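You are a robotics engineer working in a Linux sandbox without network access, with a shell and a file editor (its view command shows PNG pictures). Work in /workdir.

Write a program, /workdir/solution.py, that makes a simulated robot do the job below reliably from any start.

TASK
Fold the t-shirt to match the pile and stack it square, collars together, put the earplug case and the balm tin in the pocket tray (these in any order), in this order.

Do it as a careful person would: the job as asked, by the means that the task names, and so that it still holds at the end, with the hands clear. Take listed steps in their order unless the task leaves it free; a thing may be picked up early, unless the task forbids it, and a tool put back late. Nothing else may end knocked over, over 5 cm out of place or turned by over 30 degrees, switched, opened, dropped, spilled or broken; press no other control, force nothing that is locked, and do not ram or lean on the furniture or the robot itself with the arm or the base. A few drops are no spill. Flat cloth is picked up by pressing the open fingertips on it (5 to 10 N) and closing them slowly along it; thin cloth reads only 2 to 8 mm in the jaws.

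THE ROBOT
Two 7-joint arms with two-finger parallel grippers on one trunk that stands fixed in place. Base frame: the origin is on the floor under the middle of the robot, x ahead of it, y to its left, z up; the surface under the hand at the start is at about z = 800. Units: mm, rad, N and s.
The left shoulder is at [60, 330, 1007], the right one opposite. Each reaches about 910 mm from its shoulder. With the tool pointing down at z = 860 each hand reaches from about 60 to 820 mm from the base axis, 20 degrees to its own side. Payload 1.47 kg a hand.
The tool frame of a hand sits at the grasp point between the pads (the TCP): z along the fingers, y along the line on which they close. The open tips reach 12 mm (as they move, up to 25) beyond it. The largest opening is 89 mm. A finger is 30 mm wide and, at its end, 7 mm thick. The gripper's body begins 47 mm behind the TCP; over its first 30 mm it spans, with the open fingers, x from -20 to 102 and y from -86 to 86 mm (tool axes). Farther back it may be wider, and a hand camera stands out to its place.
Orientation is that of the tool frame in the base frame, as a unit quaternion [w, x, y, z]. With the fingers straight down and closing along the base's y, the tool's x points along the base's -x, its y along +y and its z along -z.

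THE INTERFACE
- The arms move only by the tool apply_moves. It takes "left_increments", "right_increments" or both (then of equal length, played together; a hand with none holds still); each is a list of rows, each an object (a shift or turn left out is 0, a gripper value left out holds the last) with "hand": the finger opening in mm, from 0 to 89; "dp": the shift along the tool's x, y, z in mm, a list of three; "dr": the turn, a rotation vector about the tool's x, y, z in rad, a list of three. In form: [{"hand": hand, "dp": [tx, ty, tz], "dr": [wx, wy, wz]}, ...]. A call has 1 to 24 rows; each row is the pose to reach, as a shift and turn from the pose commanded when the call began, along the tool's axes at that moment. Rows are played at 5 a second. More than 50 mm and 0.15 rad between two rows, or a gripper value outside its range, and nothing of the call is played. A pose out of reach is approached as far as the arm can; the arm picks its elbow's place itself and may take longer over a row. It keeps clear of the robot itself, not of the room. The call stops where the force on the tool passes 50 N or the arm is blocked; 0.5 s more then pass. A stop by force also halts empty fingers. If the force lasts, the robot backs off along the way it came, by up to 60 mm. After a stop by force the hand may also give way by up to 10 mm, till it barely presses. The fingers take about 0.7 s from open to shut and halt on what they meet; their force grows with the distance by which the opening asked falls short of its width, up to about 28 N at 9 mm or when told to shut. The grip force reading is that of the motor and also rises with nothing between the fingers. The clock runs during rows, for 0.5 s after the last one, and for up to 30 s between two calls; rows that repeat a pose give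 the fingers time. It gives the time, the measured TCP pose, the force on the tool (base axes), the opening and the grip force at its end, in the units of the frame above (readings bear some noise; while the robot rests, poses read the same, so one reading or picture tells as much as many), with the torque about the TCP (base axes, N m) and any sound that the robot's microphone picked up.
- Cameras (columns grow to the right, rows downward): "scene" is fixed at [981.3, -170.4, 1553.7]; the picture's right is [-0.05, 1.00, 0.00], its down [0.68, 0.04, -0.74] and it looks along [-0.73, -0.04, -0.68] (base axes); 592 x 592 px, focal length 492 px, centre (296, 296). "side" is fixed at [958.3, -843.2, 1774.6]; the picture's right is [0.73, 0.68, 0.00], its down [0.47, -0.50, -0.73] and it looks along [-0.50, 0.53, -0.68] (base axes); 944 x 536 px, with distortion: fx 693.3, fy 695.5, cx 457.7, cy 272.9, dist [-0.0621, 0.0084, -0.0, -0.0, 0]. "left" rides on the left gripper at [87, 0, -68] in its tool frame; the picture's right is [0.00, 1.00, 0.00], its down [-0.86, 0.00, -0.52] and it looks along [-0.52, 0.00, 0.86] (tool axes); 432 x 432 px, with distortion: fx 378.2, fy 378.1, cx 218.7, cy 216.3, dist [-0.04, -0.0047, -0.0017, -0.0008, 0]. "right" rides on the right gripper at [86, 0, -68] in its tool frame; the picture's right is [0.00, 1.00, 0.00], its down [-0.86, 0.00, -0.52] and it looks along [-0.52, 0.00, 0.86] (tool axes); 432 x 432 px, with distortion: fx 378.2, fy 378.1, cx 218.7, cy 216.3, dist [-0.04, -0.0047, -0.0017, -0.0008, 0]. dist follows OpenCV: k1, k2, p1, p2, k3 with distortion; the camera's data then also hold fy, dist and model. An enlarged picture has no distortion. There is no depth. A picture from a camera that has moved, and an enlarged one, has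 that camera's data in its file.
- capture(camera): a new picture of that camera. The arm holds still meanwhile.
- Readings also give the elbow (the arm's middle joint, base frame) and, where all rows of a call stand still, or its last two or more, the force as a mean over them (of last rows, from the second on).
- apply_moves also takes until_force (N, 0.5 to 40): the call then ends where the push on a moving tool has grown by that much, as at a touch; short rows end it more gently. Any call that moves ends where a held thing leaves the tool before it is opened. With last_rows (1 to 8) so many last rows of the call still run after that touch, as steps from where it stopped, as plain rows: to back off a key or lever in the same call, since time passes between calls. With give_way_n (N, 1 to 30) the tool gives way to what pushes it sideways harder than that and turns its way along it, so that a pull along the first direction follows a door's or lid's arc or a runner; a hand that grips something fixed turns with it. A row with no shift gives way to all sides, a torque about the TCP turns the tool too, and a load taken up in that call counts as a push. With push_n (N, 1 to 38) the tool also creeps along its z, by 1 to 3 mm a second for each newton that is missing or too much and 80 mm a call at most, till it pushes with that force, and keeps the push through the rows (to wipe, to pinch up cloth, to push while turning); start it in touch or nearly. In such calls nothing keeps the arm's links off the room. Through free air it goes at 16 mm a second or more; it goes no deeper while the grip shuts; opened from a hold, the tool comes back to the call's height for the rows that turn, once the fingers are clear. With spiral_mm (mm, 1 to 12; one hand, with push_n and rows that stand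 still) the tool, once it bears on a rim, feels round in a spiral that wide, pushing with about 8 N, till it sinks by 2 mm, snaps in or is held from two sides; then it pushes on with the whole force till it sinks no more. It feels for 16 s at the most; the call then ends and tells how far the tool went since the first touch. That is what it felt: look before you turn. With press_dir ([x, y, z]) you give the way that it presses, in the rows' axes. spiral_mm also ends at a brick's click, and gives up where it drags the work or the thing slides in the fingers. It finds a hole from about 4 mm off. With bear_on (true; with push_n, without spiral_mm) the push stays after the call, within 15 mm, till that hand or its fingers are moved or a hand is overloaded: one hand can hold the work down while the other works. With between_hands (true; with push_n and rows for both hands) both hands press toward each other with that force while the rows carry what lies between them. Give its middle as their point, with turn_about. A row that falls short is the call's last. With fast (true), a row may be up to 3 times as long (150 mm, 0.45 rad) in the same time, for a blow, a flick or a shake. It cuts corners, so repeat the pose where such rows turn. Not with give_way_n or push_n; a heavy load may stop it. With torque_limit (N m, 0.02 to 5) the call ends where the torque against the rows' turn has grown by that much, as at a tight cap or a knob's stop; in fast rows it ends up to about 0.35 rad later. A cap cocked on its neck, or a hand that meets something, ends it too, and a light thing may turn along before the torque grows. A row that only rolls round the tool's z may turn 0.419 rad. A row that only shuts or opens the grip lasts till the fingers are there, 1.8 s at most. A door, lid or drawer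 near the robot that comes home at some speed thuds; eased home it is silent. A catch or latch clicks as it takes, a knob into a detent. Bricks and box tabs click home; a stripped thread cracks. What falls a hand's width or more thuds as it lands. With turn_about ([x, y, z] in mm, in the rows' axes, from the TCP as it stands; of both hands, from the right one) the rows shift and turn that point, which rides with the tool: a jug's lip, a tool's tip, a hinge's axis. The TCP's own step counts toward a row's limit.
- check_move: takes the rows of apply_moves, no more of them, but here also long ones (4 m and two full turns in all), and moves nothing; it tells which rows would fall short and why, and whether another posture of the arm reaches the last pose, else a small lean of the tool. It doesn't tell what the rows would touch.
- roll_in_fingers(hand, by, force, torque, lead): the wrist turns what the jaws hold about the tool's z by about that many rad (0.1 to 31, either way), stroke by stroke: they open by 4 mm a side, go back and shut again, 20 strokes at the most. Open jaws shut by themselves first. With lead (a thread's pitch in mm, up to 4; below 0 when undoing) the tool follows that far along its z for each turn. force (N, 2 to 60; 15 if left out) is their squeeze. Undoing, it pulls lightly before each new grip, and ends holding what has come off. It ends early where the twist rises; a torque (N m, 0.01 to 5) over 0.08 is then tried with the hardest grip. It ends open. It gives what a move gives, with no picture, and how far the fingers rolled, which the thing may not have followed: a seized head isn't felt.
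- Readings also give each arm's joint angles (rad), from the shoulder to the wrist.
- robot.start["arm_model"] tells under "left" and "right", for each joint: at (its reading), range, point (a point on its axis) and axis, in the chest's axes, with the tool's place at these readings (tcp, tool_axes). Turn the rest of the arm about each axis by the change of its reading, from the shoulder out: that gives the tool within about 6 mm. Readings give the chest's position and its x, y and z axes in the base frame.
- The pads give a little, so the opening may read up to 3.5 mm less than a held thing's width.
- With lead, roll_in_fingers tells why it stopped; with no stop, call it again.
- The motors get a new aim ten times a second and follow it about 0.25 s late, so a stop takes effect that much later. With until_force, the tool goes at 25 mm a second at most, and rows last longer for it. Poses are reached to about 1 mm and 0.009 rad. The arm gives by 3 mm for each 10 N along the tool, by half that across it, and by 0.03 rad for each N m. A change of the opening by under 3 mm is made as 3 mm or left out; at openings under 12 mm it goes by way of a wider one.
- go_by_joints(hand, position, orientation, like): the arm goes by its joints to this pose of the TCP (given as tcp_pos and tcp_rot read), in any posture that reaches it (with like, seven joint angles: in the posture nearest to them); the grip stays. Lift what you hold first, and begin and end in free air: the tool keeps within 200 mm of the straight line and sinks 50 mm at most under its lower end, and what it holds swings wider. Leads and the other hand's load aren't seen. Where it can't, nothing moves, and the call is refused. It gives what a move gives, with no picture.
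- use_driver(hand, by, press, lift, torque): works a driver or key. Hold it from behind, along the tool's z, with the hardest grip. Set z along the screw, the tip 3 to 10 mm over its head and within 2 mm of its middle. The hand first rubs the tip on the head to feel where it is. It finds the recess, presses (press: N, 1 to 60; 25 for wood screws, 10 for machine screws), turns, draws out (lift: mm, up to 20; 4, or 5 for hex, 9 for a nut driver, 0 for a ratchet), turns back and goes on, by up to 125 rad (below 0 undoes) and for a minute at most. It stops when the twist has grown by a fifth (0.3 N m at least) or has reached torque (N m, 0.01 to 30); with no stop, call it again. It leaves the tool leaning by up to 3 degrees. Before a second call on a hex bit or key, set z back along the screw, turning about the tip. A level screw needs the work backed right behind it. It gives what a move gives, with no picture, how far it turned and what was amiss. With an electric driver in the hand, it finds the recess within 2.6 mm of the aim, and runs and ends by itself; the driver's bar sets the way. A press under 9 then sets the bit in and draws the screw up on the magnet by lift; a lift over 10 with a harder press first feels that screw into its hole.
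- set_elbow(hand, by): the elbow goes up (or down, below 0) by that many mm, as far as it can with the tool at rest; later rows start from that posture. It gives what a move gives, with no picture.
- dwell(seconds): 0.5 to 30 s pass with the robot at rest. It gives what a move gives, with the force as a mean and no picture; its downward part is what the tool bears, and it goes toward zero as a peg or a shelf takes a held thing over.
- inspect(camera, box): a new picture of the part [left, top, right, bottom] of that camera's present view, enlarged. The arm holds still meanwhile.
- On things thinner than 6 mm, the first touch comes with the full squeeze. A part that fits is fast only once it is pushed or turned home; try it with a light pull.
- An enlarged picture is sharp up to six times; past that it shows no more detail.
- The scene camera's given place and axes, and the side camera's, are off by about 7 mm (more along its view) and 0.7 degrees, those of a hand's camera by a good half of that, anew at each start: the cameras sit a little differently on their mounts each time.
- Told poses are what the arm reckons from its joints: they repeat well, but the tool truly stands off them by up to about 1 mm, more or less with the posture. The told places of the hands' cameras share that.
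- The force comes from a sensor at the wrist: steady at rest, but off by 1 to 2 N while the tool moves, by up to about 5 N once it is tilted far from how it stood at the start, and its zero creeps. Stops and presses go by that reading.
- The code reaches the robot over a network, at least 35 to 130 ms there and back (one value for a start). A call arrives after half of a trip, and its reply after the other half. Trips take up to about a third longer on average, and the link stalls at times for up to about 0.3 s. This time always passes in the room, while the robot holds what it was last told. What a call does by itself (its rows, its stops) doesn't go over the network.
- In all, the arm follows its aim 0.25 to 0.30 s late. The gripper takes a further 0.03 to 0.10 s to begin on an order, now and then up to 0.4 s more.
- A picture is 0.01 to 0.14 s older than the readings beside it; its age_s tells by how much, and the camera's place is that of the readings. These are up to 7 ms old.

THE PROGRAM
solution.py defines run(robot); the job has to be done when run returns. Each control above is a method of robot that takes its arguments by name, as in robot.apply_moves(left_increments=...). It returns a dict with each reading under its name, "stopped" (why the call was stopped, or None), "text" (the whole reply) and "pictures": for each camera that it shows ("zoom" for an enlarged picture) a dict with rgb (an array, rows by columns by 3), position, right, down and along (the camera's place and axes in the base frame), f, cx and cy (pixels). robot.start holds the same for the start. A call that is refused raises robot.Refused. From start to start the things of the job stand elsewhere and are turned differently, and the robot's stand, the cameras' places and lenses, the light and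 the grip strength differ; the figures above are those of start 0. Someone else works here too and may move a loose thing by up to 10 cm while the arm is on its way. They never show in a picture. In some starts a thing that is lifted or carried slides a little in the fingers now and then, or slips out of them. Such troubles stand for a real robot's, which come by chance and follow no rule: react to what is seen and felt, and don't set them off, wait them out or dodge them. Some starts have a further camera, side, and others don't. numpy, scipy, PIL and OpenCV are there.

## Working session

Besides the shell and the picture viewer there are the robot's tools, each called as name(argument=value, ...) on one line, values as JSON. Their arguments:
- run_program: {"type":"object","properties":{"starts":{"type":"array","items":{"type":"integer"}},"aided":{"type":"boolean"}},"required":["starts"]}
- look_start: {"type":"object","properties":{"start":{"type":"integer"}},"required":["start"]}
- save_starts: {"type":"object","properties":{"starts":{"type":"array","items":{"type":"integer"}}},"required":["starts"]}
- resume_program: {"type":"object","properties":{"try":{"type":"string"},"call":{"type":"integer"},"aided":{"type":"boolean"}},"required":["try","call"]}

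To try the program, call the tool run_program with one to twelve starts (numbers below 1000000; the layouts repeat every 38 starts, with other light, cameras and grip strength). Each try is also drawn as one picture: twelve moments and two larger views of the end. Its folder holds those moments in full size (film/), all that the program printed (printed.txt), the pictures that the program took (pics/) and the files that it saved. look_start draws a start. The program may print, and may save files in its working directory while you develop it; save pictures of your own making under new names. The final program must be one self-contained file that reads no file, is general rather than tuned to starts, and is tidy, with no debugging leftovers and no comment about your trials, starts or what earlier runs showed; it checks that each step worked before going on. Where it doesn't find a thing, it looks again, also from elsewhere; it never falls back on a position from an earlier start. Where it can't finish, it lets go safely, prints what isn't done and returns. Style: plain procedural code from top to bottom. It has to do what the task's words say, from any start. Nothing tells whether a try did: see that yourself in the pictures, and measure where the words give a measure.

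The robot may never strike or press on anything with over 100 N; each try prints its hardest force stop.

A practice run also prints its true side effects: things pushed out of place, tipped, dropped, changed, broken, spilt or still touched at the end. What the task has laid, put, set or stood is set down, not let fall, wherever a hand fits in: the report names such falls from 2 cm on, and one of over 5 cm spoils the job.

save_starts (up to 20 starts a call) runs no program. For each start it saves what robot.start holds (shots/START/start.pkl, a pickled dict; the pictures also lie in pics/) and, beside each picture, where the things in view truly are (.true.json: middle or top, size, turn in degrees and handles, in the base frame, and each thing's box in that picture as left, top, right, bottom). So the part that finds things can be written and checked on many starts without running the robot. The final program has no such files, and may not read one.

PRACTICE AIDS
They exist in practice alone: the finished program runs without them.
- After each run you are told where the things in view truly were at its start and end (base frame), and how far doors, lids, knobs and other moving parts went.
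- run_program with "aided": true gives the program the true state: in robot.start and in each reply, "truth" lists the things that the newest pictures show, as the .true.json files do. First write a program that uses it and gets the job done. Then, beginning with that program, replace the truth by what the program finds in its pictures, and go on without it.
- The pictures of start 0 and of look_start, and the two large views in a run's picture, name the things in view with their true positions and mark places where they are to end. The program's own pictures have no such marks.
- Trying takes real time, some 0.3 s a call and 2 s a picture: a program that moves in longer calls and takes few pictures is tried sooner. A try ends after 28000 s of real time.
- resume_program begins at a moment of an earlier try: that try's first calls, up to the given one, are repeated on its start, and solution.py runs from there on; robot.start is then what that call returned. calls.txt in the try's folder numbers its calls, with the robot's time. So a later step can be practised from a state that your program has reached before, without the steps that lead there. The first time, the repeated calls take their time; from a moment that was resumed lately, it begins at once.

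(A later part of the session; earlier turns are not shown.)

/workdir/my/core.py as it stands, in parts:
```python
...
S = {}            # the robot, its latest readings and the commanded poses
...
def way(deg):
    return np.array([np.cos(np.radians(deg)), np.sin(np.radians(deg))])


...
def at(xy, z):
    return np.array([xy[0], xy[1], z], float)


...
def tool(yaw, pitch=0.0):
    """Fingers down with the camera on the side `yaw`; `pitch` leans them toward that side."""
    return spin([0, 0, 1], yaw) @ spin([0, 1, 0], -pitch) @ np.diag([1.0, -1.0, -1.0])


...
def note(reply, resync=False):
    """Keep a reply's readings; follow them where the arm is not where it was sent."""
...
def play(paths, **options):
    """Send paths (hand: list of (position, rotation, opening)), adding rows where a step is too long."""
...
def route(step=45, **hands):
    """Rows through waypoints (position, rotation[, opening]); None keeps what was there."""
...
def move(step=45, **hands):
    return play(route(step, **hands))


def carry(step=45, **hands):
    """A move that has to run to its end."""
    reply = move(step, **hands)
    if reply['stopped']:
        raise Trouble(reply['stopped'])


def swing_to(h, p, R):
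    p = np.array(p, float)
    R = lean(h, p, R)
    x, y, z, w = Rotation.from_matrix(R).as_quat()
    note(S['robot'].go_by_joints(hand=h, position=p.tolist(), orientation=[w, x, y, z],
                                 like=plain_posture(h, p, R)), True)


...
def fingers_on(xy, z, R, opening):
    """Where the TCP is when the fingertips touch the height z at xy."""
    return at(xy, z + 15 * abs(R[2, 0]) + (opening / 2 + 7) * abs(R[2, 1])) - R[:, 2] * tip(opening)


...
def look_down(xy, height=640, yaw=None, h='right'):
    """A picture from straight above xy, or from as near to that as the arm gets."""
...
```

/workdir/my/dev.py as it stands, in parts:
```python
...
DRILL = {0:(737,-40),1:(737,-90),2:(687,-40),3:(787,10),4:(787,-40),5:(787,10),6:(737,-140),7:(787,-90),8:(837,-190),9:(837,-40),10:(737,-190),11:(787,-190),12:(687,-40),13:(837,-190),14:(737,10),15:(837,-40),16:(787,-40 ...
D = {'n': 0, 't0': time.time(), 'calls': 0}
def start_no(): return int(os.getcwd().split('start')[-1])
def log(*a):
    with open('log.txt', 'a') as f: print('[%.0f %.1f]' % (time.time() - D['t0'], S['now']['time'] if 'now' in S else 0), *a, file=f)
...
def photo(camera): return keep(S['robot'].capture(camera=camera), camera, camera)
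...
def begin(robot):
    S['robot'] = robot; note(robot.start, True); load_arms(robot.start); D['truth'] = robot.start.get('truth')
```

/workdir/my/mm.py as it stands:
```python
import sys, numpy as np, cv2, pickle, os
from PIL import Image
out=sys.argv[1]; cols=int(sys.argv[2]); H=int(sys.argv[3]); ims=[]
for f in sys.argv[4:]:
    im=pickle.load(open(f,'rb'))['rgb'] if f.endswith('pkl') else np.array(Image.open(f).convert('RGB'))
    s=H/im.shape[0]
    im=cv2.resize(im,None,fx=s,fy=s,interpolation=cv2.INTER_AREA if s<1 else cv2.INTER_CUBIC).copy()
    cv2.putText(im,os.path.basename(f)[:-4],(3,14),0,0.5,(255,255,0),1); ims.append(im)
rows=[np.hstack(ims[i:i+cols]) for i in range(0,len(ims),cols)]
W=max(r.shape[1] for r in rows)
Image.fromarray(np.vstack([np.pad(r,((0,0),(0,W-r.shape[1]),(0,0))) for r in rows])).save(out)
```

View /workdir/my/v.png

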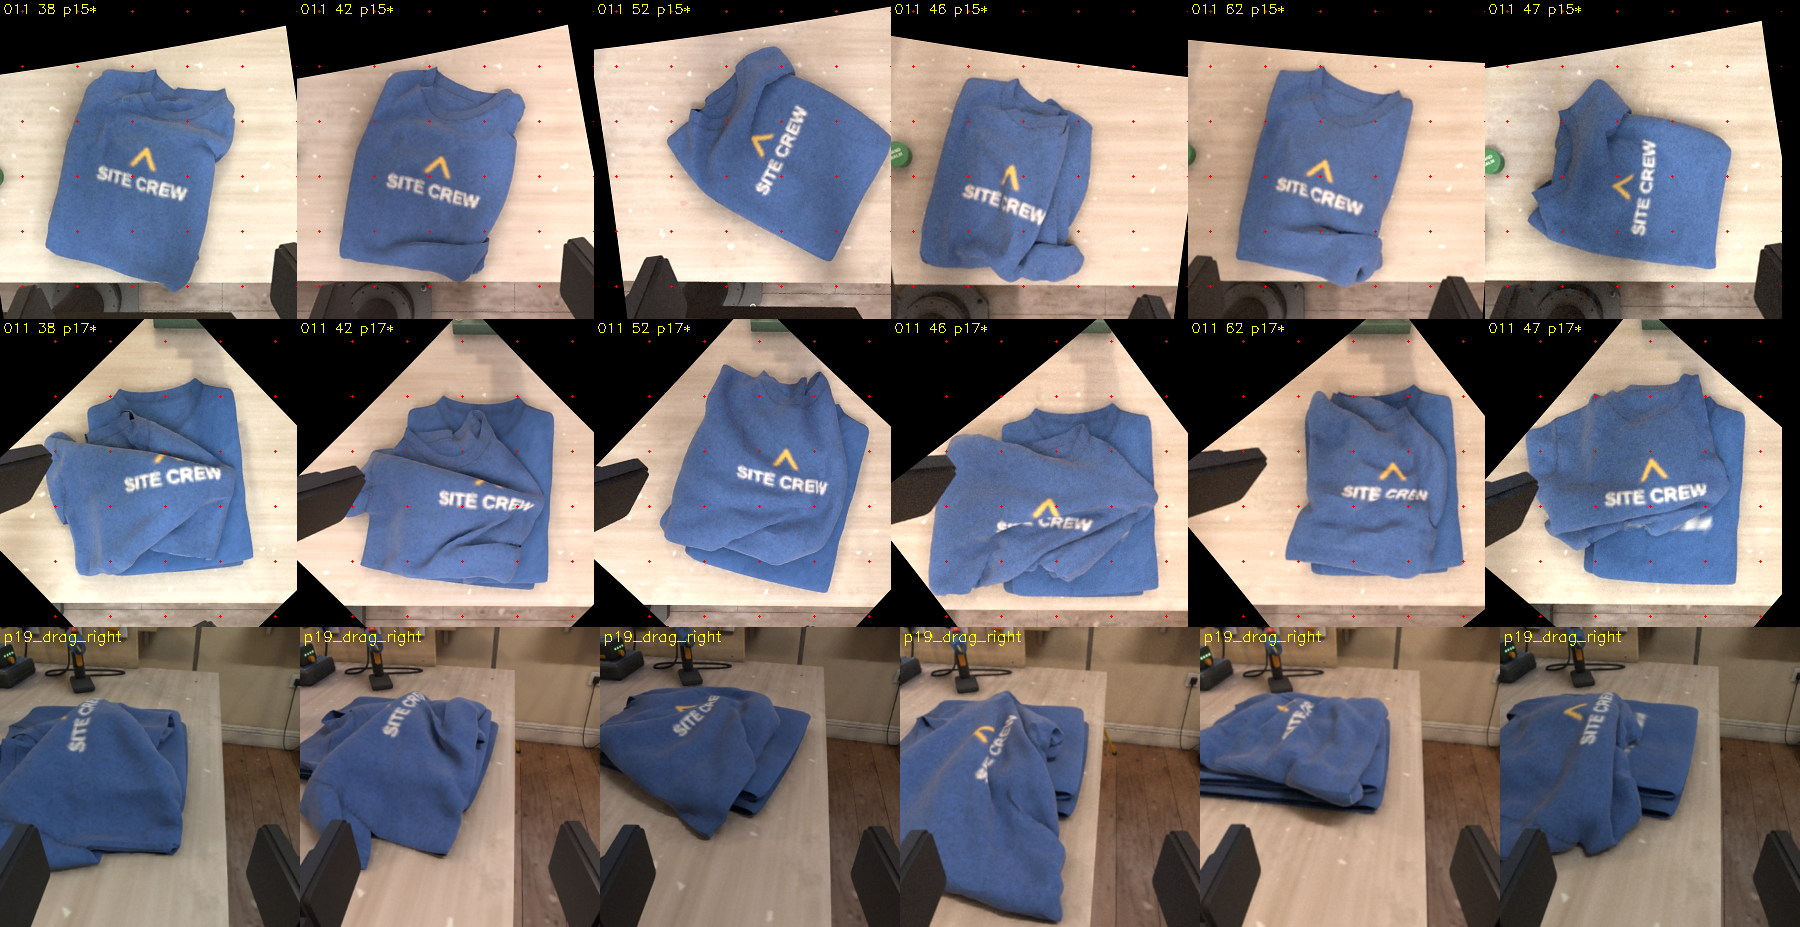

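```bash
cd /workdir; python3 - <<'E'
import pickle,glob
for f in sorted(glob.glob('runs/011_start*/p14*.pkl'))[:3]:
    for t in pickle.load(open(f,'rb'))['truth']:
        if 'folded' in t['name']: print(f,t)
E
cat > my/e5.py <<'E'

def T(u, v): return S['origin'] + [u, v]
def slabs(c):
    look_down(c, 520)
    t = sorted([(x['centre'][2], x['centre'][:2], x['yaw']) for x in D['truth'] if 'folded' in x['name']]); log('SLABS', t)
    return np.array(t[-1][1]), t[-1][2] + 90
def run(robot):
    begin(robot); k = start_no(); V = k // 38; S['origin'] = np.array(DRILL[k % 38]) - [480., 0]
    try:
        move(left=([380, 300, 1120], tool(-30, 15), 89))
        swing_to('right', [480, -500, 1100], tool(0, 10))
        c, th = slabs(T(251, -685))
        if V == 1:
            for N, d in ((3, 180), (10, 0), (25, 180)):
                R = tool(-90); p = fingers_on(c, 842, R, 89)
                carry(right=[(p + [0, 0, 60], R, 89), (p, R)]); log('press', N)
                play({'right': [(p, R, None)] * 8}, push_n=N); note(S['now'], True); p = S['right'][0]
                play(route(8, right=(p + at(40 * way(d), 0), R)), push_n=N); note(S['now'], True)
                move(right=(S['right'][0] + [0, 0, 60], None)); c, th = slabs(c)
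        if V == 2:
            for depth in (2, 12):
                corner = c - 175 * way(th) - 137 * way(th + 90); R = tool(th + 45); p = at(corner + depth * way(th + 45), 828)
                carry(right=[(p + [0, 0, 90], R, 85), (p, R)]); log('clamp', depth)
                play({'right': [(p + [0, 0, .6 * (-1) ** i], R, g) for i, g in enumerate([70, 60, 50, 40, 30, 20, 10, 0, 0, 0])]}); photo('right')
                move(10, right=(p + at(30 * way(th - 135), 0), R)); move(right=[(None, None, 85)] * 3 + [(S['right'][0] + [0, 0, 90], None)]); c, th = slabs(c)
        if V == 3:
            for slant, turn in ((-15, 0), (-28, 0), (0, -15)):
                R = tool(th); a = c - 205 * way(th); p = at(a, 818)
                carry(right=[(p + [0, 0, 90], R, 89), (p, R)]); log('push', slant, turn)
                carry(20, right=[(at(a + 15 * way(th), 818), R), (at(a + 15 * way(th) + 50 * way(th + slant), 818), tool(th + turn))])
                log('tcp', S['right'][0]); move(right=[(S['right'][0] - at(15 * way(th), 0), None), (S['right'][0] + [-15, 0, 90], None)]); c, th = slabs(c)
            move(right=(at(c - 330 * way(th), 900), tool(th - 20, 50))); photo('right')
    except (Trouble, robot.Refused) as e: log('TROUBLE', e)
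    except Exception:
        import traceback; log(traceback.format_exc())
    raise SystemExit
E
cat my/core.py my/dev.py my/e5.py > solution.py
```

```text
runs/011_start38/p14_drag_right.pkl {'name': 'folded crew t-shirt', 'centre': [510.0, -737.0, 829.0], 'size': [286.0, 372.0, 20.0], 'yaw': -84.0, 'tilt': 0, 'foot_top_z': [820.0, 839.0]}
runs/011_start38/p14_drag_right.pkl {'name': 'folded crew t-shirt', 'centre': [515.0, -738.0, 809.0], 'size': [286.0, 372.0, 20.0], 'yaw': -86.0, 'tilt': 0, 'foot_top_z': [796.0, 822.0]}
runs/011_start39/p14_lay2_right.pkl {'name': 'folded crew t-shirt', 'centre': [512.0, -784.0, 829.0], 'size': [286.0, 372.0, 20.0], 'yaw': -83.0, 'tilt': 0, 'foot_top_z': [820.0, 839.0]}
runs/011_start39/p14_lay2_right.pkl {'name': 'folded crew t-shirt', 'centre': [517.0, -785.0, 809.0], 'size': [286.0, 372.0, 20.0], 'yaw': -86.0, 'tilt': 0, 'foot_top_z': [796.0, 822.0]}
runs/011_start42/p14_drag_right.pkl {'name': 'folded crew t-shirt', 'centre': [543.0, -755.0, 829.0], 'size': [286.0, 372.0, 20.0], 'yaw': -94.0, 'tilt': 0, 'foot_top_z': [820.0, 839.0]}
runs/011_start42/p14_drag_right.pkl {'name': 'folded crew t-shirt', 'centre': [547.0, -768.0, 809.0], 'size': [286.0, 372.0, 20.0], 'yaw': -97.0, 'tilt': 0, 'foot_top_z': [796.0, 822.0]}
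```

run_program(starts=[42,80,118], aided=true)

```text
start 42: the program ran to its end; ended at 44 s after 22 calls; force stops 0; side effects: none; picture: runs/012_start42/film.png
truly, at the start (base frame, mm): blue crew t-shirt middle [438.0, -509.0, 845.0], its own corners (two of the hem, then the upper outer ends) [[331.0, -518.0, 808.0], [450.0, -503.0, 801.0], [335.0, -573.0, 802.0], [366.0, -450.0, 801.0]], the middle of its top edge [566.0, -542.0, 803.0], 11% lying open; earplug case middle [560.0, 136.0, 810.0], turned -92.0 degrees; pocket tray top [423.0, 128.0, 804.0], turned -79.0 degrees; balm tin middle [545.0, 31.0, 810.0], turned -116.0 degrees; pocket tray middle [423.0, 128.0, 812.0], turned -79.0 degrees; folded crew t-shirt middle [543.0, -755.0, 829.0], turned -94.0 degrees; folded crew t-shirt middle [547.0, -768.0, 809.0], turned -97.0 degrees; drill driver chuck middle [787.0, -40.0, 1007.0], turned to -0.0 degrees (shut 0.0, open 360.0)
truly, at the end (base frame, mm): blue crew t-shirt middle [438.0, -509.0, 845.0], its own corners (two of the hem, then the upper outer ends) [[331.0, -518.0, 808.0], [450.0, -503.0, 801.0], [335.0, -574.0, 802.0], [366.0, -450.0, 801.0]], the middle of its top edge [566.0, -542.0, 803.0], 11% lying open; earplug case middle [560.0, 136.0, 810.0], turned -92.0 degrees; pocket tray top [423.0, 128.0, 804.0], turned -79.0 degrees; balm tin middle [545.0, 31.0, 810.0], turned -116.0 degrees; pocket tray middle [423.0, 128.0, 812.0], turned -79.0 degrees; folded crew t-shirt middle [544.0, -757.0, 829.0], turned -94.0 degrees; folded crew t-shirt middle [548.0, -771.0, 809.0], turned -97.0 degrees
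truly, parts that move: drill driver chuck turns from 0 (shut) to 360 (open) degrees: -0 at the start, -0 to -0 on the way, -0 at the end

start 80: the program ran to its end; ended at 38 s after 18 calls; force stops 2, the hardest at 50 N; side effects: none; picture: runs/012_start80/film.png
truly, at the start (base frame, mm): blue crew t-shirt middle [438.0, -509.0, 845.0], its own corners (two of the hem, then the upper outer ends) [[331.0, -518.0, 808.0], [450.0, -503.0, 801.0], [335.0, -573.0, 802.0], [366.0, -450.0, 801.0]], the middle of its top edge [566.0, -542.0, 803.0], 11% lying open; earplug case middle [560.0, 136.0, 810.0], turned -92.0 degrees; pocket tray top [423.0, 128.0, 804.0], turned -79.0 degrees; balm tin middle [545.0, 31.0, 810.0], turned -116.0 degrees; pocket tray middle [423.0, 128.0, 812.0], turned -79.0 degrees; drill driver chuck middle [787.0, -40.0, 1007.0], turned to -0.0 degrees (shut 0.0, open 360.0)
truly, at the end (base frame, mm): blue crew t-shirt middle [439.0, -509.0, 845.0], its own corners (two of the hem, then the upper outer ends) [[331.0, -518.0, 808.0], [450.0, -503.0, 801.0], [336.0, -577.0, 801.0], [366.0, -450.0, 801.0]], the middle of its top edge [566.0, -542.0, 803.0], 11% lying open; earplug case middle [560.0, 136.0, 810.0], turned -92.0 degrees; pocket tray top [423.0, 128.0, 804.0], turned -79.0 degrees; balm tin middle [545.0, 31.0, 810.0], turned -116.0 degrees; pocket tray middle [423.0, 128.0, 812.0], turned -79.0 degrees; folded crew t-shirt middle [574.0, -742.0, 829.0], turned -93.0 degrees; folded crew t-shirt middle [554.0, -767.0, 809.0], turned -94.0 degrees
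truly, parts that move: drill driver chuck turns from 0 (shut) to 360 (open) degrees: -0 at the start, -0 to -0 on the way, -0 at the end

start 118: the program ran to its end; ended at 29 s after 16 calls; force stops 1, the hardest at 71 N; side effects: crew pile was pushed out of place; crew pile is still touched; crew pile is still touched; picture: runs/012_start118/film.png
truly, at the start (base frame, mm): blue crew t-shirt middle [438.0, -509.0, 845.0], its own corners (two of the hem, then the upper outer ends) [[331.0, -518.0, 808.0], [450.0, -503.0, 801.0], [335.0, -573.0, 802.0], [366.0, -450.0, 801.0]], the middle of its top edge [566.0, -542.0, 803.0], 11% lying open; earplug case middle [560.0, 136.0, 810.0], turned -92.0 degrees; pocket tray top [423.0, 128.0, 804.0], turned -79.0 degrees; balm tin middle [545.0, 31.0, 810.0], turned -116.0 degrees; pocket tray middle [423.0, 128.0, 812.0], turned -79.0 degrees; drill driver chuck middle [787.0, -40.0, 1007.0], turned to -0.0 degrees (shut 0.0, open 360.0)
truly, at the end (base frame, mm): blue crew t-shirt middle [438.0, -510.0, 845.0], its own corners (two of the hem, then the upper outer ends) [[331.0, -518.0, 808.0], [450.0, -503.0, 801.0], [335.0, -575.0, 801.0], [366.0, -450.0, 801.0]], the middle of its top edge [566.0, -542.0, 803.0], 12% lying open; earplug case middle [560.0, 136.0, 810.0], turned -92.0 degrees; pocket tray top [423.0, 128.0, 804.0], turned -79.0 degrees; balm tin middle [545.0, 31.0, 810.0], turned -116.0 degrees; folded crew t-shirt middle [686.0, -787.0, 809.0], turned -91.0 degrees; folded crew t-shirt middle [674.0, -781.0, 829.0], turned -89.0 degrees; pocket tray middle [423.0, 128.0, 812.0], turned -79.0 degrees
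truly, parts that move: drill driver chuck turns from 0 (shut) to 360 (open) degrees: -0 at the start, -0 to -0 on the way, -0 at the end
```

```bash
cd /workdir; for k in 42 80 118; do echo == $k; sed -E 's/l\[[^]]*\] F\[[^]]*\] g[0-9.]+//' runs/012_start$k/log.txt | cut -c1-170; done; python3 my/mm.py my/v.png 4 400 runs/012_start80/*.pkl runs/012_start118/p0[45]*.pkl
```

```text
== 42
[4 4.6]      r[ 477. -464. 1106.] F[0. 0. 0.] g88.9 
[12 11.5]      r[ 527. -700. 1217.] F[-0.  0.  0.] g88.9 
[13 11.5] SLABS [(809.0, [547.0, -768.0], -97.0), (829.0, [543.0, -755.0], -94.0)]
[16 14.9]      r[ 544. -756.  855.] F[-0. -0. -0.] g88.9 
[16 14.9] press 3
[22 17.1]      r[ 544. -756.  850.] F[ 0. -0.  3.] g88.9 
[28 18.7]      r[ 505. -755.  850.] F[2. 0. 2.] g89.3 
[33 20.4]      r[ 504. -755.  907.] F[-0. -0.  0.] g88.9 
[36 22.9]      r[ 513. -729. 1214.] F[-0. -0. -0.] g88.9 
[37 22.9] SLABS [(809.0, [546.0, -769.0], -97.0), (829.0, [542.0, -755.0], -94.0)]
[40 25.5]      r[ 542. -755.  853.] F[-0.  0.  1.] g88.9 
[40 25.5] press 10
[50 27.7]      r[ 542. -756.  848.] F[-2.  2. 10.] g89.3 
[59 29.2]      r[ 578. -758.  847.] F[-6.  0. 10.] g89.6 
[64 30.2]      r[ 581. -755.  900.] F[-0.  0. -0.] g88.9 
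[68 33.2]      r[ 512. -729. 1209.] F[-0. -0.  0.] g88.9 
[69 33.2] SLABS [(809.0, [578.0, -771.0], -97.0), (829.0, [573.0, -757.0], -94.0)]
[73 35.8]      r[ 577. -754.  850.] F[ 0. -0.  5.] g89.3 
[73 35.8] press 25
[82 38.0]      r[ 577. -754.  847.] F[-8.  7. 26.] g89.3 
[89 39.5]      r[ 549. -754.  846.] F[11.  0. 22.] g89.6 
[100 41.3]      r[ 538. -755.  884.] F[-0. -0.  0.] g88.9 
[104 43.6]      r[ 540. -732. 1218.] F[-0. -0.  0.] g88.9 
[105 43.6] SLABS [(809.0, [548.0, -771.0], -97.0), (829.0, [544.0, -757.0], -94.0)]
== 80
[4 4.7]      r[ 351. -302. 1115.] F[0. 0. 0.] g88.8 
[10 10.4]      r[ 527. -699. 1218.] F[-0.  0.  0.] g88.8 
[11 10.4] SLABS [(809.0, [547.0, -768.0], -97.0), (829.0, [543.0, -755.0], -94.0)]
[14 13.9]      r[ 360. -879.  830.] F[ 0.  0. -0.] g84.8 
[14 13.9] clamp 2
[30 16.8]      r[ 358. -882.  842.] F[-4.  3. 16.] g35.1 
[41 18.1]      r[ 356. -887.  844.] F[-2.  0.  9.] g0.0 stopped in row 3 (right hand): the force on the tool passed its limit at 50 N (the readings are from after the sto
[53 21.6]      r[ 357. -887.  930.] F[0. 0. 0.] g84.8 
[57 24.6]      r[ 515. -730. 1213.] F[-0.  0.  0.] g88.8 
[58 24.6] SLABS [(809.0, [554.0, -767.0], -95.0), (829.0, [559.0, -748.0], -94.0)]
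[62 28.2]      r[ 385. -865.  832.] F[-2.  4. 12.] g87.6 
[62 28.2] clamp 12
[77 31.2]      r[ 385. -867.  839.] F[-5.  8. 22.] g68.0 
[85 32.7]      r[ 383. -872.  844.] F[-3.  3.  9.] g45.2 stopped in row 4 (right hand): the force on the tool passed its limit at 50 N (the readings are from after the st
[95 35.1]      r[ 384. -870.  928.] F[0. 0. 0.] g84.8 
[98 38.3]      r[ 531. -720. 1211.] F[0. 0. 0.] g88.8 
[100 38.3] SLABS [(809.0, [554.0, -767.0], -94.0), (829.0, [574.0, -742.0], -93.0)]
== 118
[6 4.6]      r[ 366. -283. 1085.] F[ 0. -0. -0.] g88.8 
[13 9.4]      r[ 527. -701. 1217.] F[0. 0. 0.] g88.8 
[14 9.4] SLABS [(809.0, [547.0, -768.0], -97.0), (829.0, [543.0, -755.0], -94.0)]
[18 12.3]      r[ 338. -742.  820.] F[-2.  0.  4.] g89.2 
[18 12.3] push -15 0
[28 13.6]      r[ 400. -759.  821.] F[-4.  1.  6.] g89.9 
[28 13.6] tcp [ 401. -758.  818.]
[34 15.1]      r[ 386. -758.  909.] F[0. 0. 0.] g88.8 
[36 17.3]      r[ 514. -729. 1217.] F[ 0. -0.  0.] g88.8 
[37 17.3] SLABS [(809.0, [608.0, -779.0], -96.0), (829.0, [603.0, -766.0], -94.0)]
[40 19.9]      r[ 399. -752.  819.] F[-0.  0.  0.] g88.8 
[40 19.9] push -28 0
[44 21.3]      r[ 456. -779.  819.] F[-1.  0.  0.] g88.8 
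[44 21.3] tcp [ 456. -779.  818.]
[46 22.7]      r[ 441. -779.  908.] F[ 0.  0. -0.] g88.8 
[50 25.2]      r[ 572. -741. 1218.] F[0. 0. 0.] g88.8 
[51 25.2] SLABS [(809.0, [668.0, -785.0], -92.0), (829.0, [661.0, -776.0], -89.0)]
[54 27.8]      r[ 456. -781.  820.] F[-1. -0.  4.] g89.2 
[54 27.8] push 0 -15
[56 29.3]      r[ 471. -786.  817.] F[-4.  1.  3.] g88.8 stopped in row 4 (right hand): the force on the tool passed its limit at 71 N (the readings are from after the st
[56 29.3] TROUBLE stopped in row 4 (right hand): the force on the tool passed its limit at 71 N (the readings are from after the stop); the commanded pose is now the measTraceback (most recent call last):
  File "/workdir/my/mm.py", line 5, in <module>
    im=pickle.load(open(f,'rb'))['rgb'] if f.endswith('pkl') else np.array(Image.open(f).convert('RGB'))
                   ~~~~^^^^^^^^
FileNotFoundError: [Errno 2] No such file or directory: 'runs/012_start118/p0[45]*.pkl'
```

View /workdir/my/v.png

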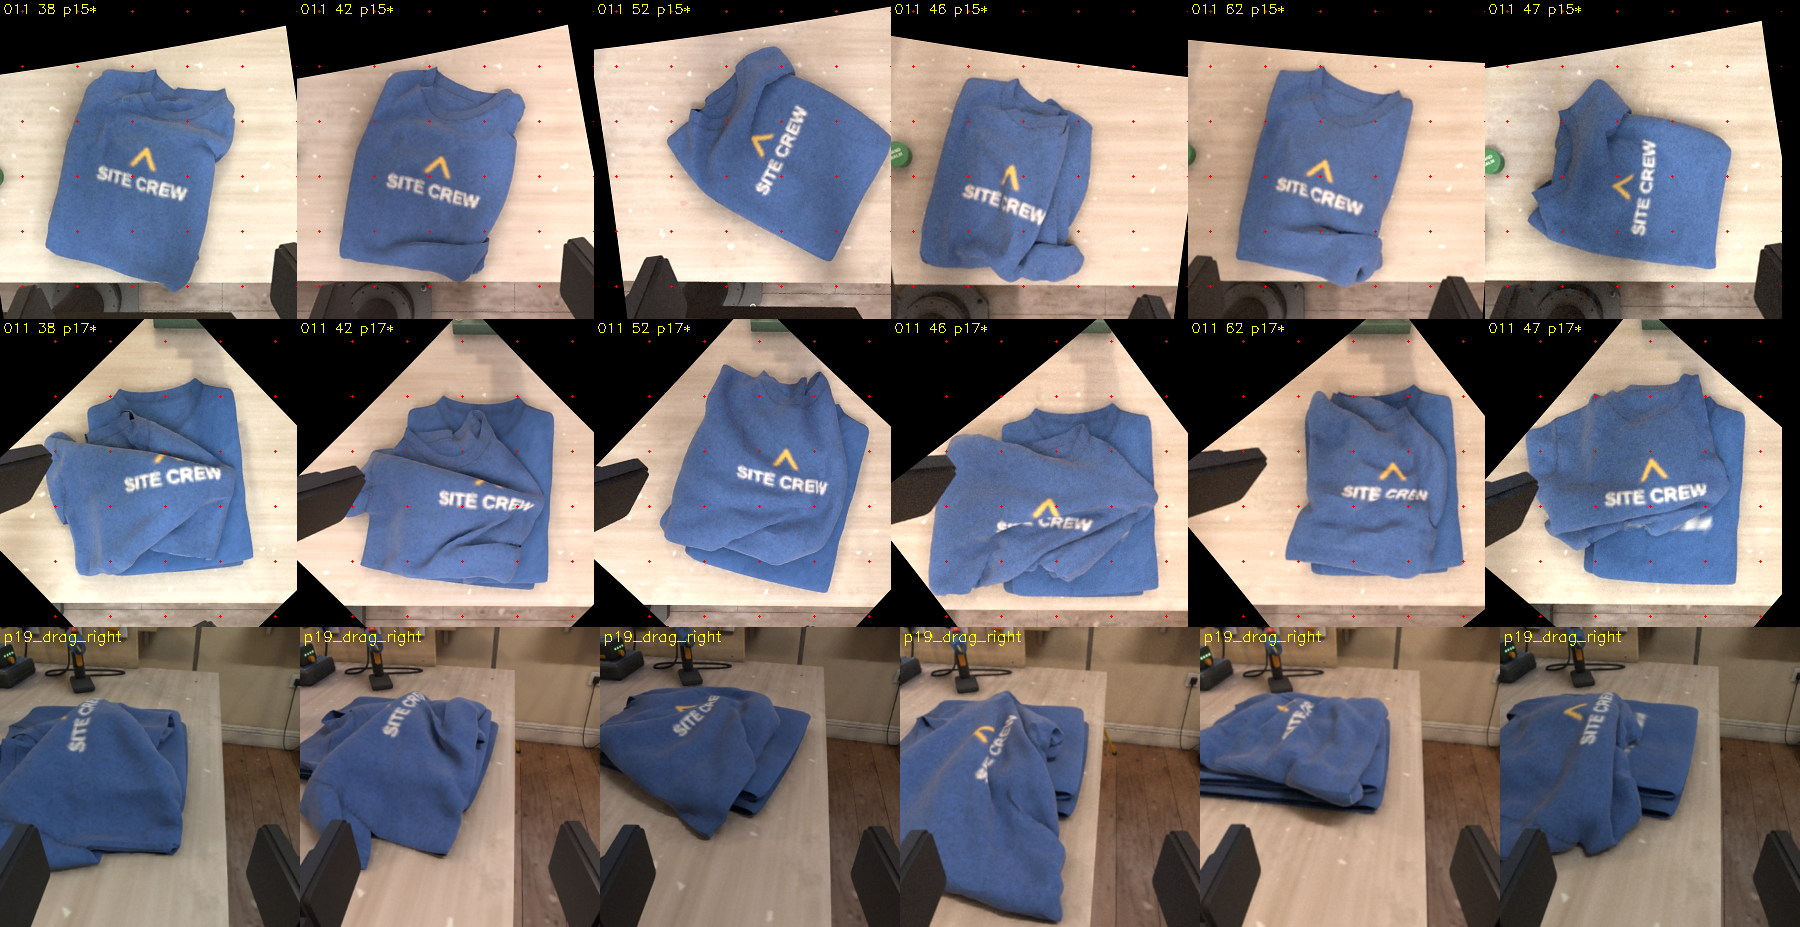

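```bash
cd /workdir; ls; ls my; ls runs | tail -40; cat my/core.py
```

```text
my
pics
runs
shots
solution.py
start0
L.py
core.py
dev.py
e1.py
e2.py
e3.py
e4.py
e5.py
kin.py
lib0.py
m1.png
m2.png
m3.png
m4.png
mm.py
mock.py
montage.py
om.py
pv.py
t1.py
t2.py
t3.py
truths.py
v.png
v2.png
vis.py
002_start1
004_start0
005_start0
006_start0
007_start0
007_start21
007_start33
008_start0
008_start12
008_start14
008_start17
008_start2
008_start21
008_start27
008_start31
008_start4
008_start8
009_start12
010_start12
011_start38
011_start39
011_start40
011_start42
011_start46
011_start47
011_start50
011_start52
011_start59
011_start62
012_start118
012_start42
012_start80
import cv2
import numpy as np
from scipy.spatial.transform import Rotation, Slerp

HANDS = ('left', 'right')
S = {}            # the robot, its latest readings and the commanded poses
TABLE = 800.0
REACH = 628.0     # how far from its shoulder a wrist is let go


class Trouble(Exception):
    """A step did not work out."""


# ---------------------------------------------------------------- geometry

def way(deg):
    return np.array([np.cos(np.radians(deg)), np.sin(np.radians(deg))])


def heading(v):
    return np.degrees(np.arctan2(v[1], v[0]))


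def wrap(deg):
    return (deg + 180) % 360 - 180


def at(xy, z):
    return np.array([xy[0], xy[1], z], float)


def spin(axis, deg):
    axis = np.asarray(axis, float)
    return Rotation.from_rotvec(axis / np.linalg.norm(axis) * np.radians(deg)).as_matrix()


def tool(yaw, pitch=0.0):
    """Fingers down with the camera on the side `yaw`; `pitch` leans them toward that side."""
    return spin([0, 0, 1], yaw) @ spin([0, 1, 0], -pitch) @ np.diag([1.0, -1.0, -1.0])


def angle_between(A, B):
    return Rotation.from_matrix(A.T @ B).magnitude()


def tip(gap):
    """How far the fingertips stand beyond the TCP."""
    return np.sqrt(55 ** 2 - (gap / 2 - 9) ** 2) - 30


# ---------------------------------------------------------------- the arms

def load_arms(start):
    C, c = np.array(start['chest axes']).T, np.array(start['chest position'])
    S['arm'] = {}
    for h, m in start['arm_model'].items():
        axes = np.array(m['axis']) @ C.T
        S['arm'][h] = dict(q=np.array(m['at']), limits=np.array(m['range']),
                           points=np.array(m['point']) @ C.T + c,
                           axes=axes / np.linalg.norm(axes, axis=1)[:, None],
                           p=C @ m['tcp'] + c, R=C @ np.array(m['tool_axes']).T)


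def shoulder(h):
    return np.array([60.0, 330.0 if h == 'left' else -330.0, 1007.0])


def forward(h, q):
    m, R, t, points, axes = S['arm'][h], np.eye(3), np.zeros(3), [], []
    for i in range(7):
        points.append(R @ m['points'][i] + t)
        axes.append(R @ m['axes'][i])
        turn = Rotation.from_rotvec(m['axes'][i] * (q[i] - m['q'][i])).as_matrix()
        t, R = t + R @ (m['points'][i] - turn @ m['points'][i]), R @ turn
    return R @ m['p'] + t, R @ m['R'], np.array(points), np.array(axes)


def plain_posture(h, p, R):
    """Joint angles for a pose, with the elbow up and the wrist unwound."""
    limits, found = S['arm'][h]['limits'], []
    azimuth = np.radians(heading(p - 247 * R[:, 2] - shoulder(h))) * (-1 if h == 'left' else 1)
    for roll in (0, -2, 2):
        rest = np.array([azimuth, 0.2, 0, 1.4, 0, 1.5, roll])
        q = rest.copy()
        for k in range(60):
            pq, Rq, points, axes = forward(h, q)
            error = np.r_[(p - pq) / 300, Rotation.from_matrix(R @ Rq.T).as_rotvec()]
            J = np.r_[np.cross(axes, pq - points).T / 300, axes.T]
            inverse = J.T @ np.linalg.inv(J @ J.T + 2e-3 * np.eye(6))
            dq = inverse @ error + (0.3 * (np.eye(7) - inverse @ J) @ (rest - q) if k < 45 else 0)
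            q = np.clip(q + dq * min(1, 0.4 / (np.abs(dq).max() + 1e-9)), limits[:, 0] + 0.05, limits[:, 1] - 0.05)
        found.append((1000 * np.abs(error).max() + 0.2 * abs(q[6]) + abs(q[2]) + abs(q[4]), q.tolist()))
    return min(found)[1]


def stretch(h, p, R):
    """Distance of the wrist from the shoulder that a pose needs."""
    w = np.asarray(p) - 247 * R[:, 2] - shoulder(h)
    along = w @ R[:, 2]
    return np.hypot(along, np.sqrt(max(w @ w - along ** 2, 0)) - 76)


def lean(h, p, R):
    """R, leaned outward by as much as it takes to reach p."""
    if stretch(h, p, R) <= REACH:
        return R
    out = np.asarray(p) - shoulder(h)
    axis = np.cross(R[:, 2], out)
    low, high = 0.0, max(np.degrees(np.arccos(R[:, 2] @ out / np.linalg.norm(out))) - 17, 0.0)
    for _ in range(10):
        mid = (low + high) / 2
        low, high = (low, mid) if stretch(h, p, spin(axis, mid) @ R) <= REACH else (mid, high)
    return spin(axis, high) @ R


def note(reply, resync=False):
    """Keep a reply's readings; follow them where the arm is not where it was sent."""
    S['now'] = reply
    for h in HANDS:
        p, q = np.array(reply[h + '_tcp_pos'], float), reply[h + '_tcp_rot']
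        R = Rotation.from_quat([q[1], q[2], q[3], q[0]]).as_matrix()
        if resync or np.linalg.norm(S[h][0] - p) > 9 or angle_between(S[h][1], R) > 0.06:
            S[h] = (p, R)
    return reply


def gap(h):
    return S['now'][h + '_finger_gap']


def force(h):
    return np.array(S['now'][h + '_force'], float)


def between(a, b, t):
    return a[0] + (b[0] - a[0]) * t, Slerp([0, 1], Rotation.from_matrix([a[1], b[1]]))(t).as_matrix()


def rows_needed(a, b, step, turn):
    return max(1, int(np.ceil(max(np.linalg.norm(b[0] - a[0]) / step, angle_between(a[1], b[1]) / turn))))


def play(paths, **options):
    """Send paths (hand: list of (position, rotation, opening)), adding rows where a step is too long."""
    count, k = len(next(iter(paths.values()))), 0
    while k < count:
        rows, last = {h: [] for h in paths}, {h: S[h] for h in paths}
        for _ in range(24):
            n = max(rows_needed(last[h], paths[h][k], 49, 0.147) for h in paths)
            for h, path in paths.items():
                last[h] = between(last[h], path[k], 1 / n)
                row = {'dp': (S[h][1].T @ (last[h][0] - S[h][0])).tolist(),
                       'dr': Rotation.from_matrix(S[h][1].T @ last[h][1]).as_rotvec().tolist()}
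                if path[k][2] is not None:
                    row['hand'] = float(path[k][2])
                rows[h].append(row)
            k += n == 1
            if k == count:
                break
        reply = S['robot'].apply_moves(**{h + '_increments': rows[h] for h in paths}, **options)
        S.update(last)
        note(reply, bool(reply['stopped']))
        trace(reply)
        if reply['stopped']:
            break
    return reply


def route(step=45, **hands):
    """Rows through waypoints (position, rotation[, opening]); None keeps what was there."""
    hands = {h: w if isinstance(w, list) else [w] for h, w in hands.items()}
    here, paths = {h: S[h] for h in hands}, {h: [] for h in hands}
    for k in range(max(map(len, hands.values()))):
        goal = {}
        for h, waypoints in hands.items():
            p, R, opening = (*waypoints[min(k, len(waypoints) - 1)], None)[:3]
            p = here[h][0] if p is None else np.array(p, float)
            goal[h] = (p, lean(h, p, here[h][1] if R is None else R), opening)
        n = max(rows_needed(here[h], goal[h], step, 0.135) for h in hands)
        for h in hands:
            for i in range(n):
                p, R = between(here[h], goal[h], (i + 1) / n)
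                paths[h].append((p, lean(h, p, R), goal[h][2]))
            here[h] = goal[h]
    return paths


def move(step=45, **hands):
    return play(route(step, **hands))


def carry(step=45, **hands):
    """A move that has to run to its end."""
    reply = move(step, **hands)
    if reply['stopped']:
        raise Trouble(reply['stopped'])


def swing_to(h, p, R):
    p = np.array(p, float)
    R = lean(h, p, R)
    x, y, z, w = Rotation.from_matrix(R).as_quat()
    note(S['robot'].go_by_joints(hand=h, position=p.tolist(), orientation=[w, x, y, z],
                                 like=plain_posture(h, p, R)), True)


def closing(pose, opening, steps=4):
    """Rows that shut the jaws slowly while the fingertips stay at their depth."""
    p, R = pose
    gaps = list(np.linspace(opening, 0, steps + 1)[1:]) + [0, 0]
    return [(p - R[:, 2] * (tip(g) - tip(opening)) + R[:, 0] * 0.6 * (-1) ** k, R, g) for k, g in enumerate(gaps)]


def stance(h, xy, z, ridge):
    """Cost, yaw and pitch for a pinch with level fingertips that raises a ridge along `ridge`."""
    radial, options = heading(xy - shoulder(h)[:2]), []
    for off in range(-60, 61, 10):
        for yaw in (ridge + off, ridge + off + 180):
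            yaw = radial + wrap(yaw - radial)
            for pitch in range(0, 56, 3):
                R = tool(yaw, pitch)
                over = stretch(h, fingers_on(xy, z, R, 60), R) - REACH
                if abs(yaw - radial) < 115:
                    options.append((abs(off) + 0.5 * pitch + 0.05 * abs(yaw - radial) + 10 * max(over, 0), yaw, pitch))
                if over <= 0:
                    break
    return min(options)


def fingers_on(xy, z, R, opening):
    """Where the TCP is when the fingertips touch the height z at xy."""
    return at(xy, z + 15 * abs(R[2, 0]) + (opening / 2 + 7) * abs(R[2, 1])) - R[:, 2] * tip(opening)


def pinch(opening=60, press=8, **spots):
    """Pinch up flat cloth; spots are hand=(xy, height of the cloth, ridge). Gives each hand's yaw."""
    pose, yaws = {}, {}
    for h, (xy, z, ridge) in spots.items():
        _, yaws[h], pitch = stance(h, xy, z, ridge)
        R = tool(yaws[h], pitch)
        pose[h] = (fingers_on(xy, z, R, opening), R)
        log('pinch', h, xy, z, 'ridge %.0f yaw %.0f pitch %.0f' % (ridge, yaws[h], pitch))
    carry(**{h: [(p + [0, 0, 110], R, opening), (p + [0, 0, 22], R)] for h, (p, R) in pose.items()})
    free = {h: force(h)[2] for h in pose}
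    carry(12, **pose)
    for _ in range(4):
        missing = {h: press - (force(h)[2] - free[h]) for h in pose}
        log('missing', missing)
        pose = {h: (p - [0, 0, np.clip(0.35 * missing[h], -6, 3)], R) for h, (p, R) in pose.items()}
        if max(missing.values()) < press - 2.5:
            break
        carry(**pose)
    play({h: [(*pose[h], None)] + closing(pose[h], opening) for h in pose})
    for h in pose:
        if gap(h) < 1.0:
            raise Trouble('the pinch took no cloth')
    return yaws


def let_go(*hands, opening=45, back=70):
    """Open the jaws and draw the fingers off the cloth."""
    paths = {}
    for h in hands:
        p, R = S[h]
        points = [p + [0, 0, 1 + k] for k in range(3)] + [p - R[:, 2] * back * t + [0, 0, 3 + 20 * t] for t in (0.25, 0.6, 1)]
        paths[h] = [(q, lean(h, q, R), opening) for q in points]
    play(paths)


# ---------------------------------------------------------------- pictures

CELL = 2.0
GRID = np.stack(np.meshgrid(np.arange(50, 1150, CELL), np.arange(-1200, 450, CELL), indexing='ij'), -1)


def project(cam, points):
    d = np.asarray(points, float) - cam['position']
    depth = np.maximum(d @ cam['along'], 1e-3)
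    x, y = d @ cam['right'] / depth, d @ cam['down'] / depth
    if cam.get('dist') is not None:
        k1, k2, p1, p2, k3 = cam['dist']
        r = np.minimum(x * x + y * y, 1.5)
        s = 1 + r * (k1 + r * (k2 + r * k3))
        x, y = x * s + 2 * p1 * x * y + p2 * (r + 2 * x * x), y * s + p1 * (r + 2 * y * y) + 2 * p2 * x * y
    return np.stack([cam['f'] * x + cam['cx'] - 0.5, cam.get('fy', cam['f']) * y + cam['cy'] - 0.5], -1)


def rays(cam, pixels):
    K = np.array([[cam['f'], 0, cam['cx'] - 0.5], [0, cam.get('fy', cam['f']), cam['cy'] - 0.5], [0, 0, 1]])
    dist = np.array(cam['dist'] if cam.get('dist') is not None else [0.0] * 5, float)
    xy = cv2.undistortPoints(np.asarray(pixels, float).reshape(-1, 1, 2), K, dist).reshape(-1, 2)
    return xy[:, :1] * cam['right'] + xy[:, 1:] * cam['down'] + cam['along']


def is_blue(rgb):
    r, g, b = np.moveaxis(rgb.astype(np.float32), -1, 0)
    return (b - r > 0.06 * (b + r) + 2) & (b > g)


def unhidden(cam):
    """The pixels of a hand camera that the open fingers leave free."""
    free = np.ones(cam['rgb'].shape[:2], np.uint8)
    free[:3] = free[-3:] = free[:, :3] = free[:, -3:] = 0
    finger = np.array([[0, 268], [48, 268], [104, 345], [92, 432], [0, 432]])
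    cv2.fillPoly(free, [finger, finger * [-1, 1] + [432, 0]], 0)
    return free


def look_down(xy, height=640, yaw=None, h='right'):
    """A picture from straight above xy, or from as near to that as the arm gets."""
    out = np.asarray(xy) - shoulder(h)[:2]
    yaw = np.clip(heading(out), -60, 60) if yaw is None else yaw
    for short in range(0, 500, 20):
        R = tool(yaw, 31 + np.degrees(np.arctan2(short, height)))
        p = at(xy - short * way(yaw), TABLE + height) - R @ [87, 0, -68]
        if stretch(h, p, R) <= REACH:
            break
    move(**{h: (p, R, 89)})
    return photo(h)


def plan_view(cams, z):
    """The pictures laid on the plane at height z: colours, and 1 for cloth, 0 for none, -1 for unseen."""
    points = np.dstack([GRID, np.full(GRID.shape[:2], z)])
    rgb, best = np.zeros(points.shape, np.uint8), np.full(GRID.shape[:2], np.inf)
    for cam in cams:
        uv = project(cam, points).astype(np.float32)
        off = np.linalg.norm(GRID - cam['position'][:2], axis=-1)
        use = (cv2.remap(unhidden(cam), uv, None, cv2.INTER_NEAREST) > 0) & (off < best)
        rgb[use] = cv2.remap(cam['rgb'], uv, None, cv2.INTER_LINEAR)[use]
        best[use] = off[use]
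    cloth = cv2.morphologyEx(is_blue(cv2.blur(rgb, (2, 2))).astype(np.uint8), cv2.MORPH_OPEN, np.ones((3, 3), np.uint8))
    for outline in cv2.findContours(cloth, cv2.RETR_LIST, cv2.CHAIN_APPROX_SIMPLE)[0]:
        if cv2.contourArea(outline) * CELL ** 2 < 12000:
            cv2.drawContours(cloth, [outline], -1, 1, -1)
    return rgb, np.where(np.isfinite(best), cloth.astype(np.int8), -1)


def sample(view, xy):
    i = np.clip(np.rint((xy - GRID[0, 0]) / CELL).astype(int), 0, np.array(GRID.shape[:2]) - 1)
    return view[i[..., 0], i[..., 1]]


def rim(cloth, origin, outward, across, near, far):
    """For each offset `across` (to the left of `outward`): how far out the cloth ends, or nan."""
    steps = np.arange(near, far, 1.0)
    seen = sample(cloth, origin + across[:, None, None] * way(outward + 90) + steps[None, :, None] * way(outward))
    end = np.argmax(seen != 1, axis=1)
    return np.where((end > 0) & (seen[np.arange(len(across)), end] == 0), steps[end] - 0.5, np.nan)


def edge(cloth, origin, outward, span, near, far):
    """The straight edge that ends the cloth that way: a point on it, its normal and the share that fits."""
    across = np.linspace(*span, 31)
    depth = rim(cloth, origin, outward, across, near, far)
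    best = np.zeros(len(across), bool)
    for i in range(len(across)):
        for j in range(i + 6, len(across)):
            slope = (depth[j] - depth[i]) / (across[j] - across[i])
            fits = np.abs(depth[i] + slope * (across - across[i]) - depth) < 4
            if abs(slope) < 0.45 and fits.sum() > best.sum():
                best = fits
    if best.sum() < 6:
        raise Trouble('an edge of the cloth is not in sight')
    slope, offset = np.polyfit(across[best], depth[best], 1)
    middle = across[best].mean()
    point = origin + middle * way(outward + 90) + (offset + slope * middle) * way(outward)
    return point, outward - np.degrees(np.arctan(slope)), best.mean()


def meet(a, b):
    normals = np.array([way(a[1]), way(b[1])])
    return np.linalg.solve(normals, [normals[0] @ a[0], normals[1] @ b[0]])
```

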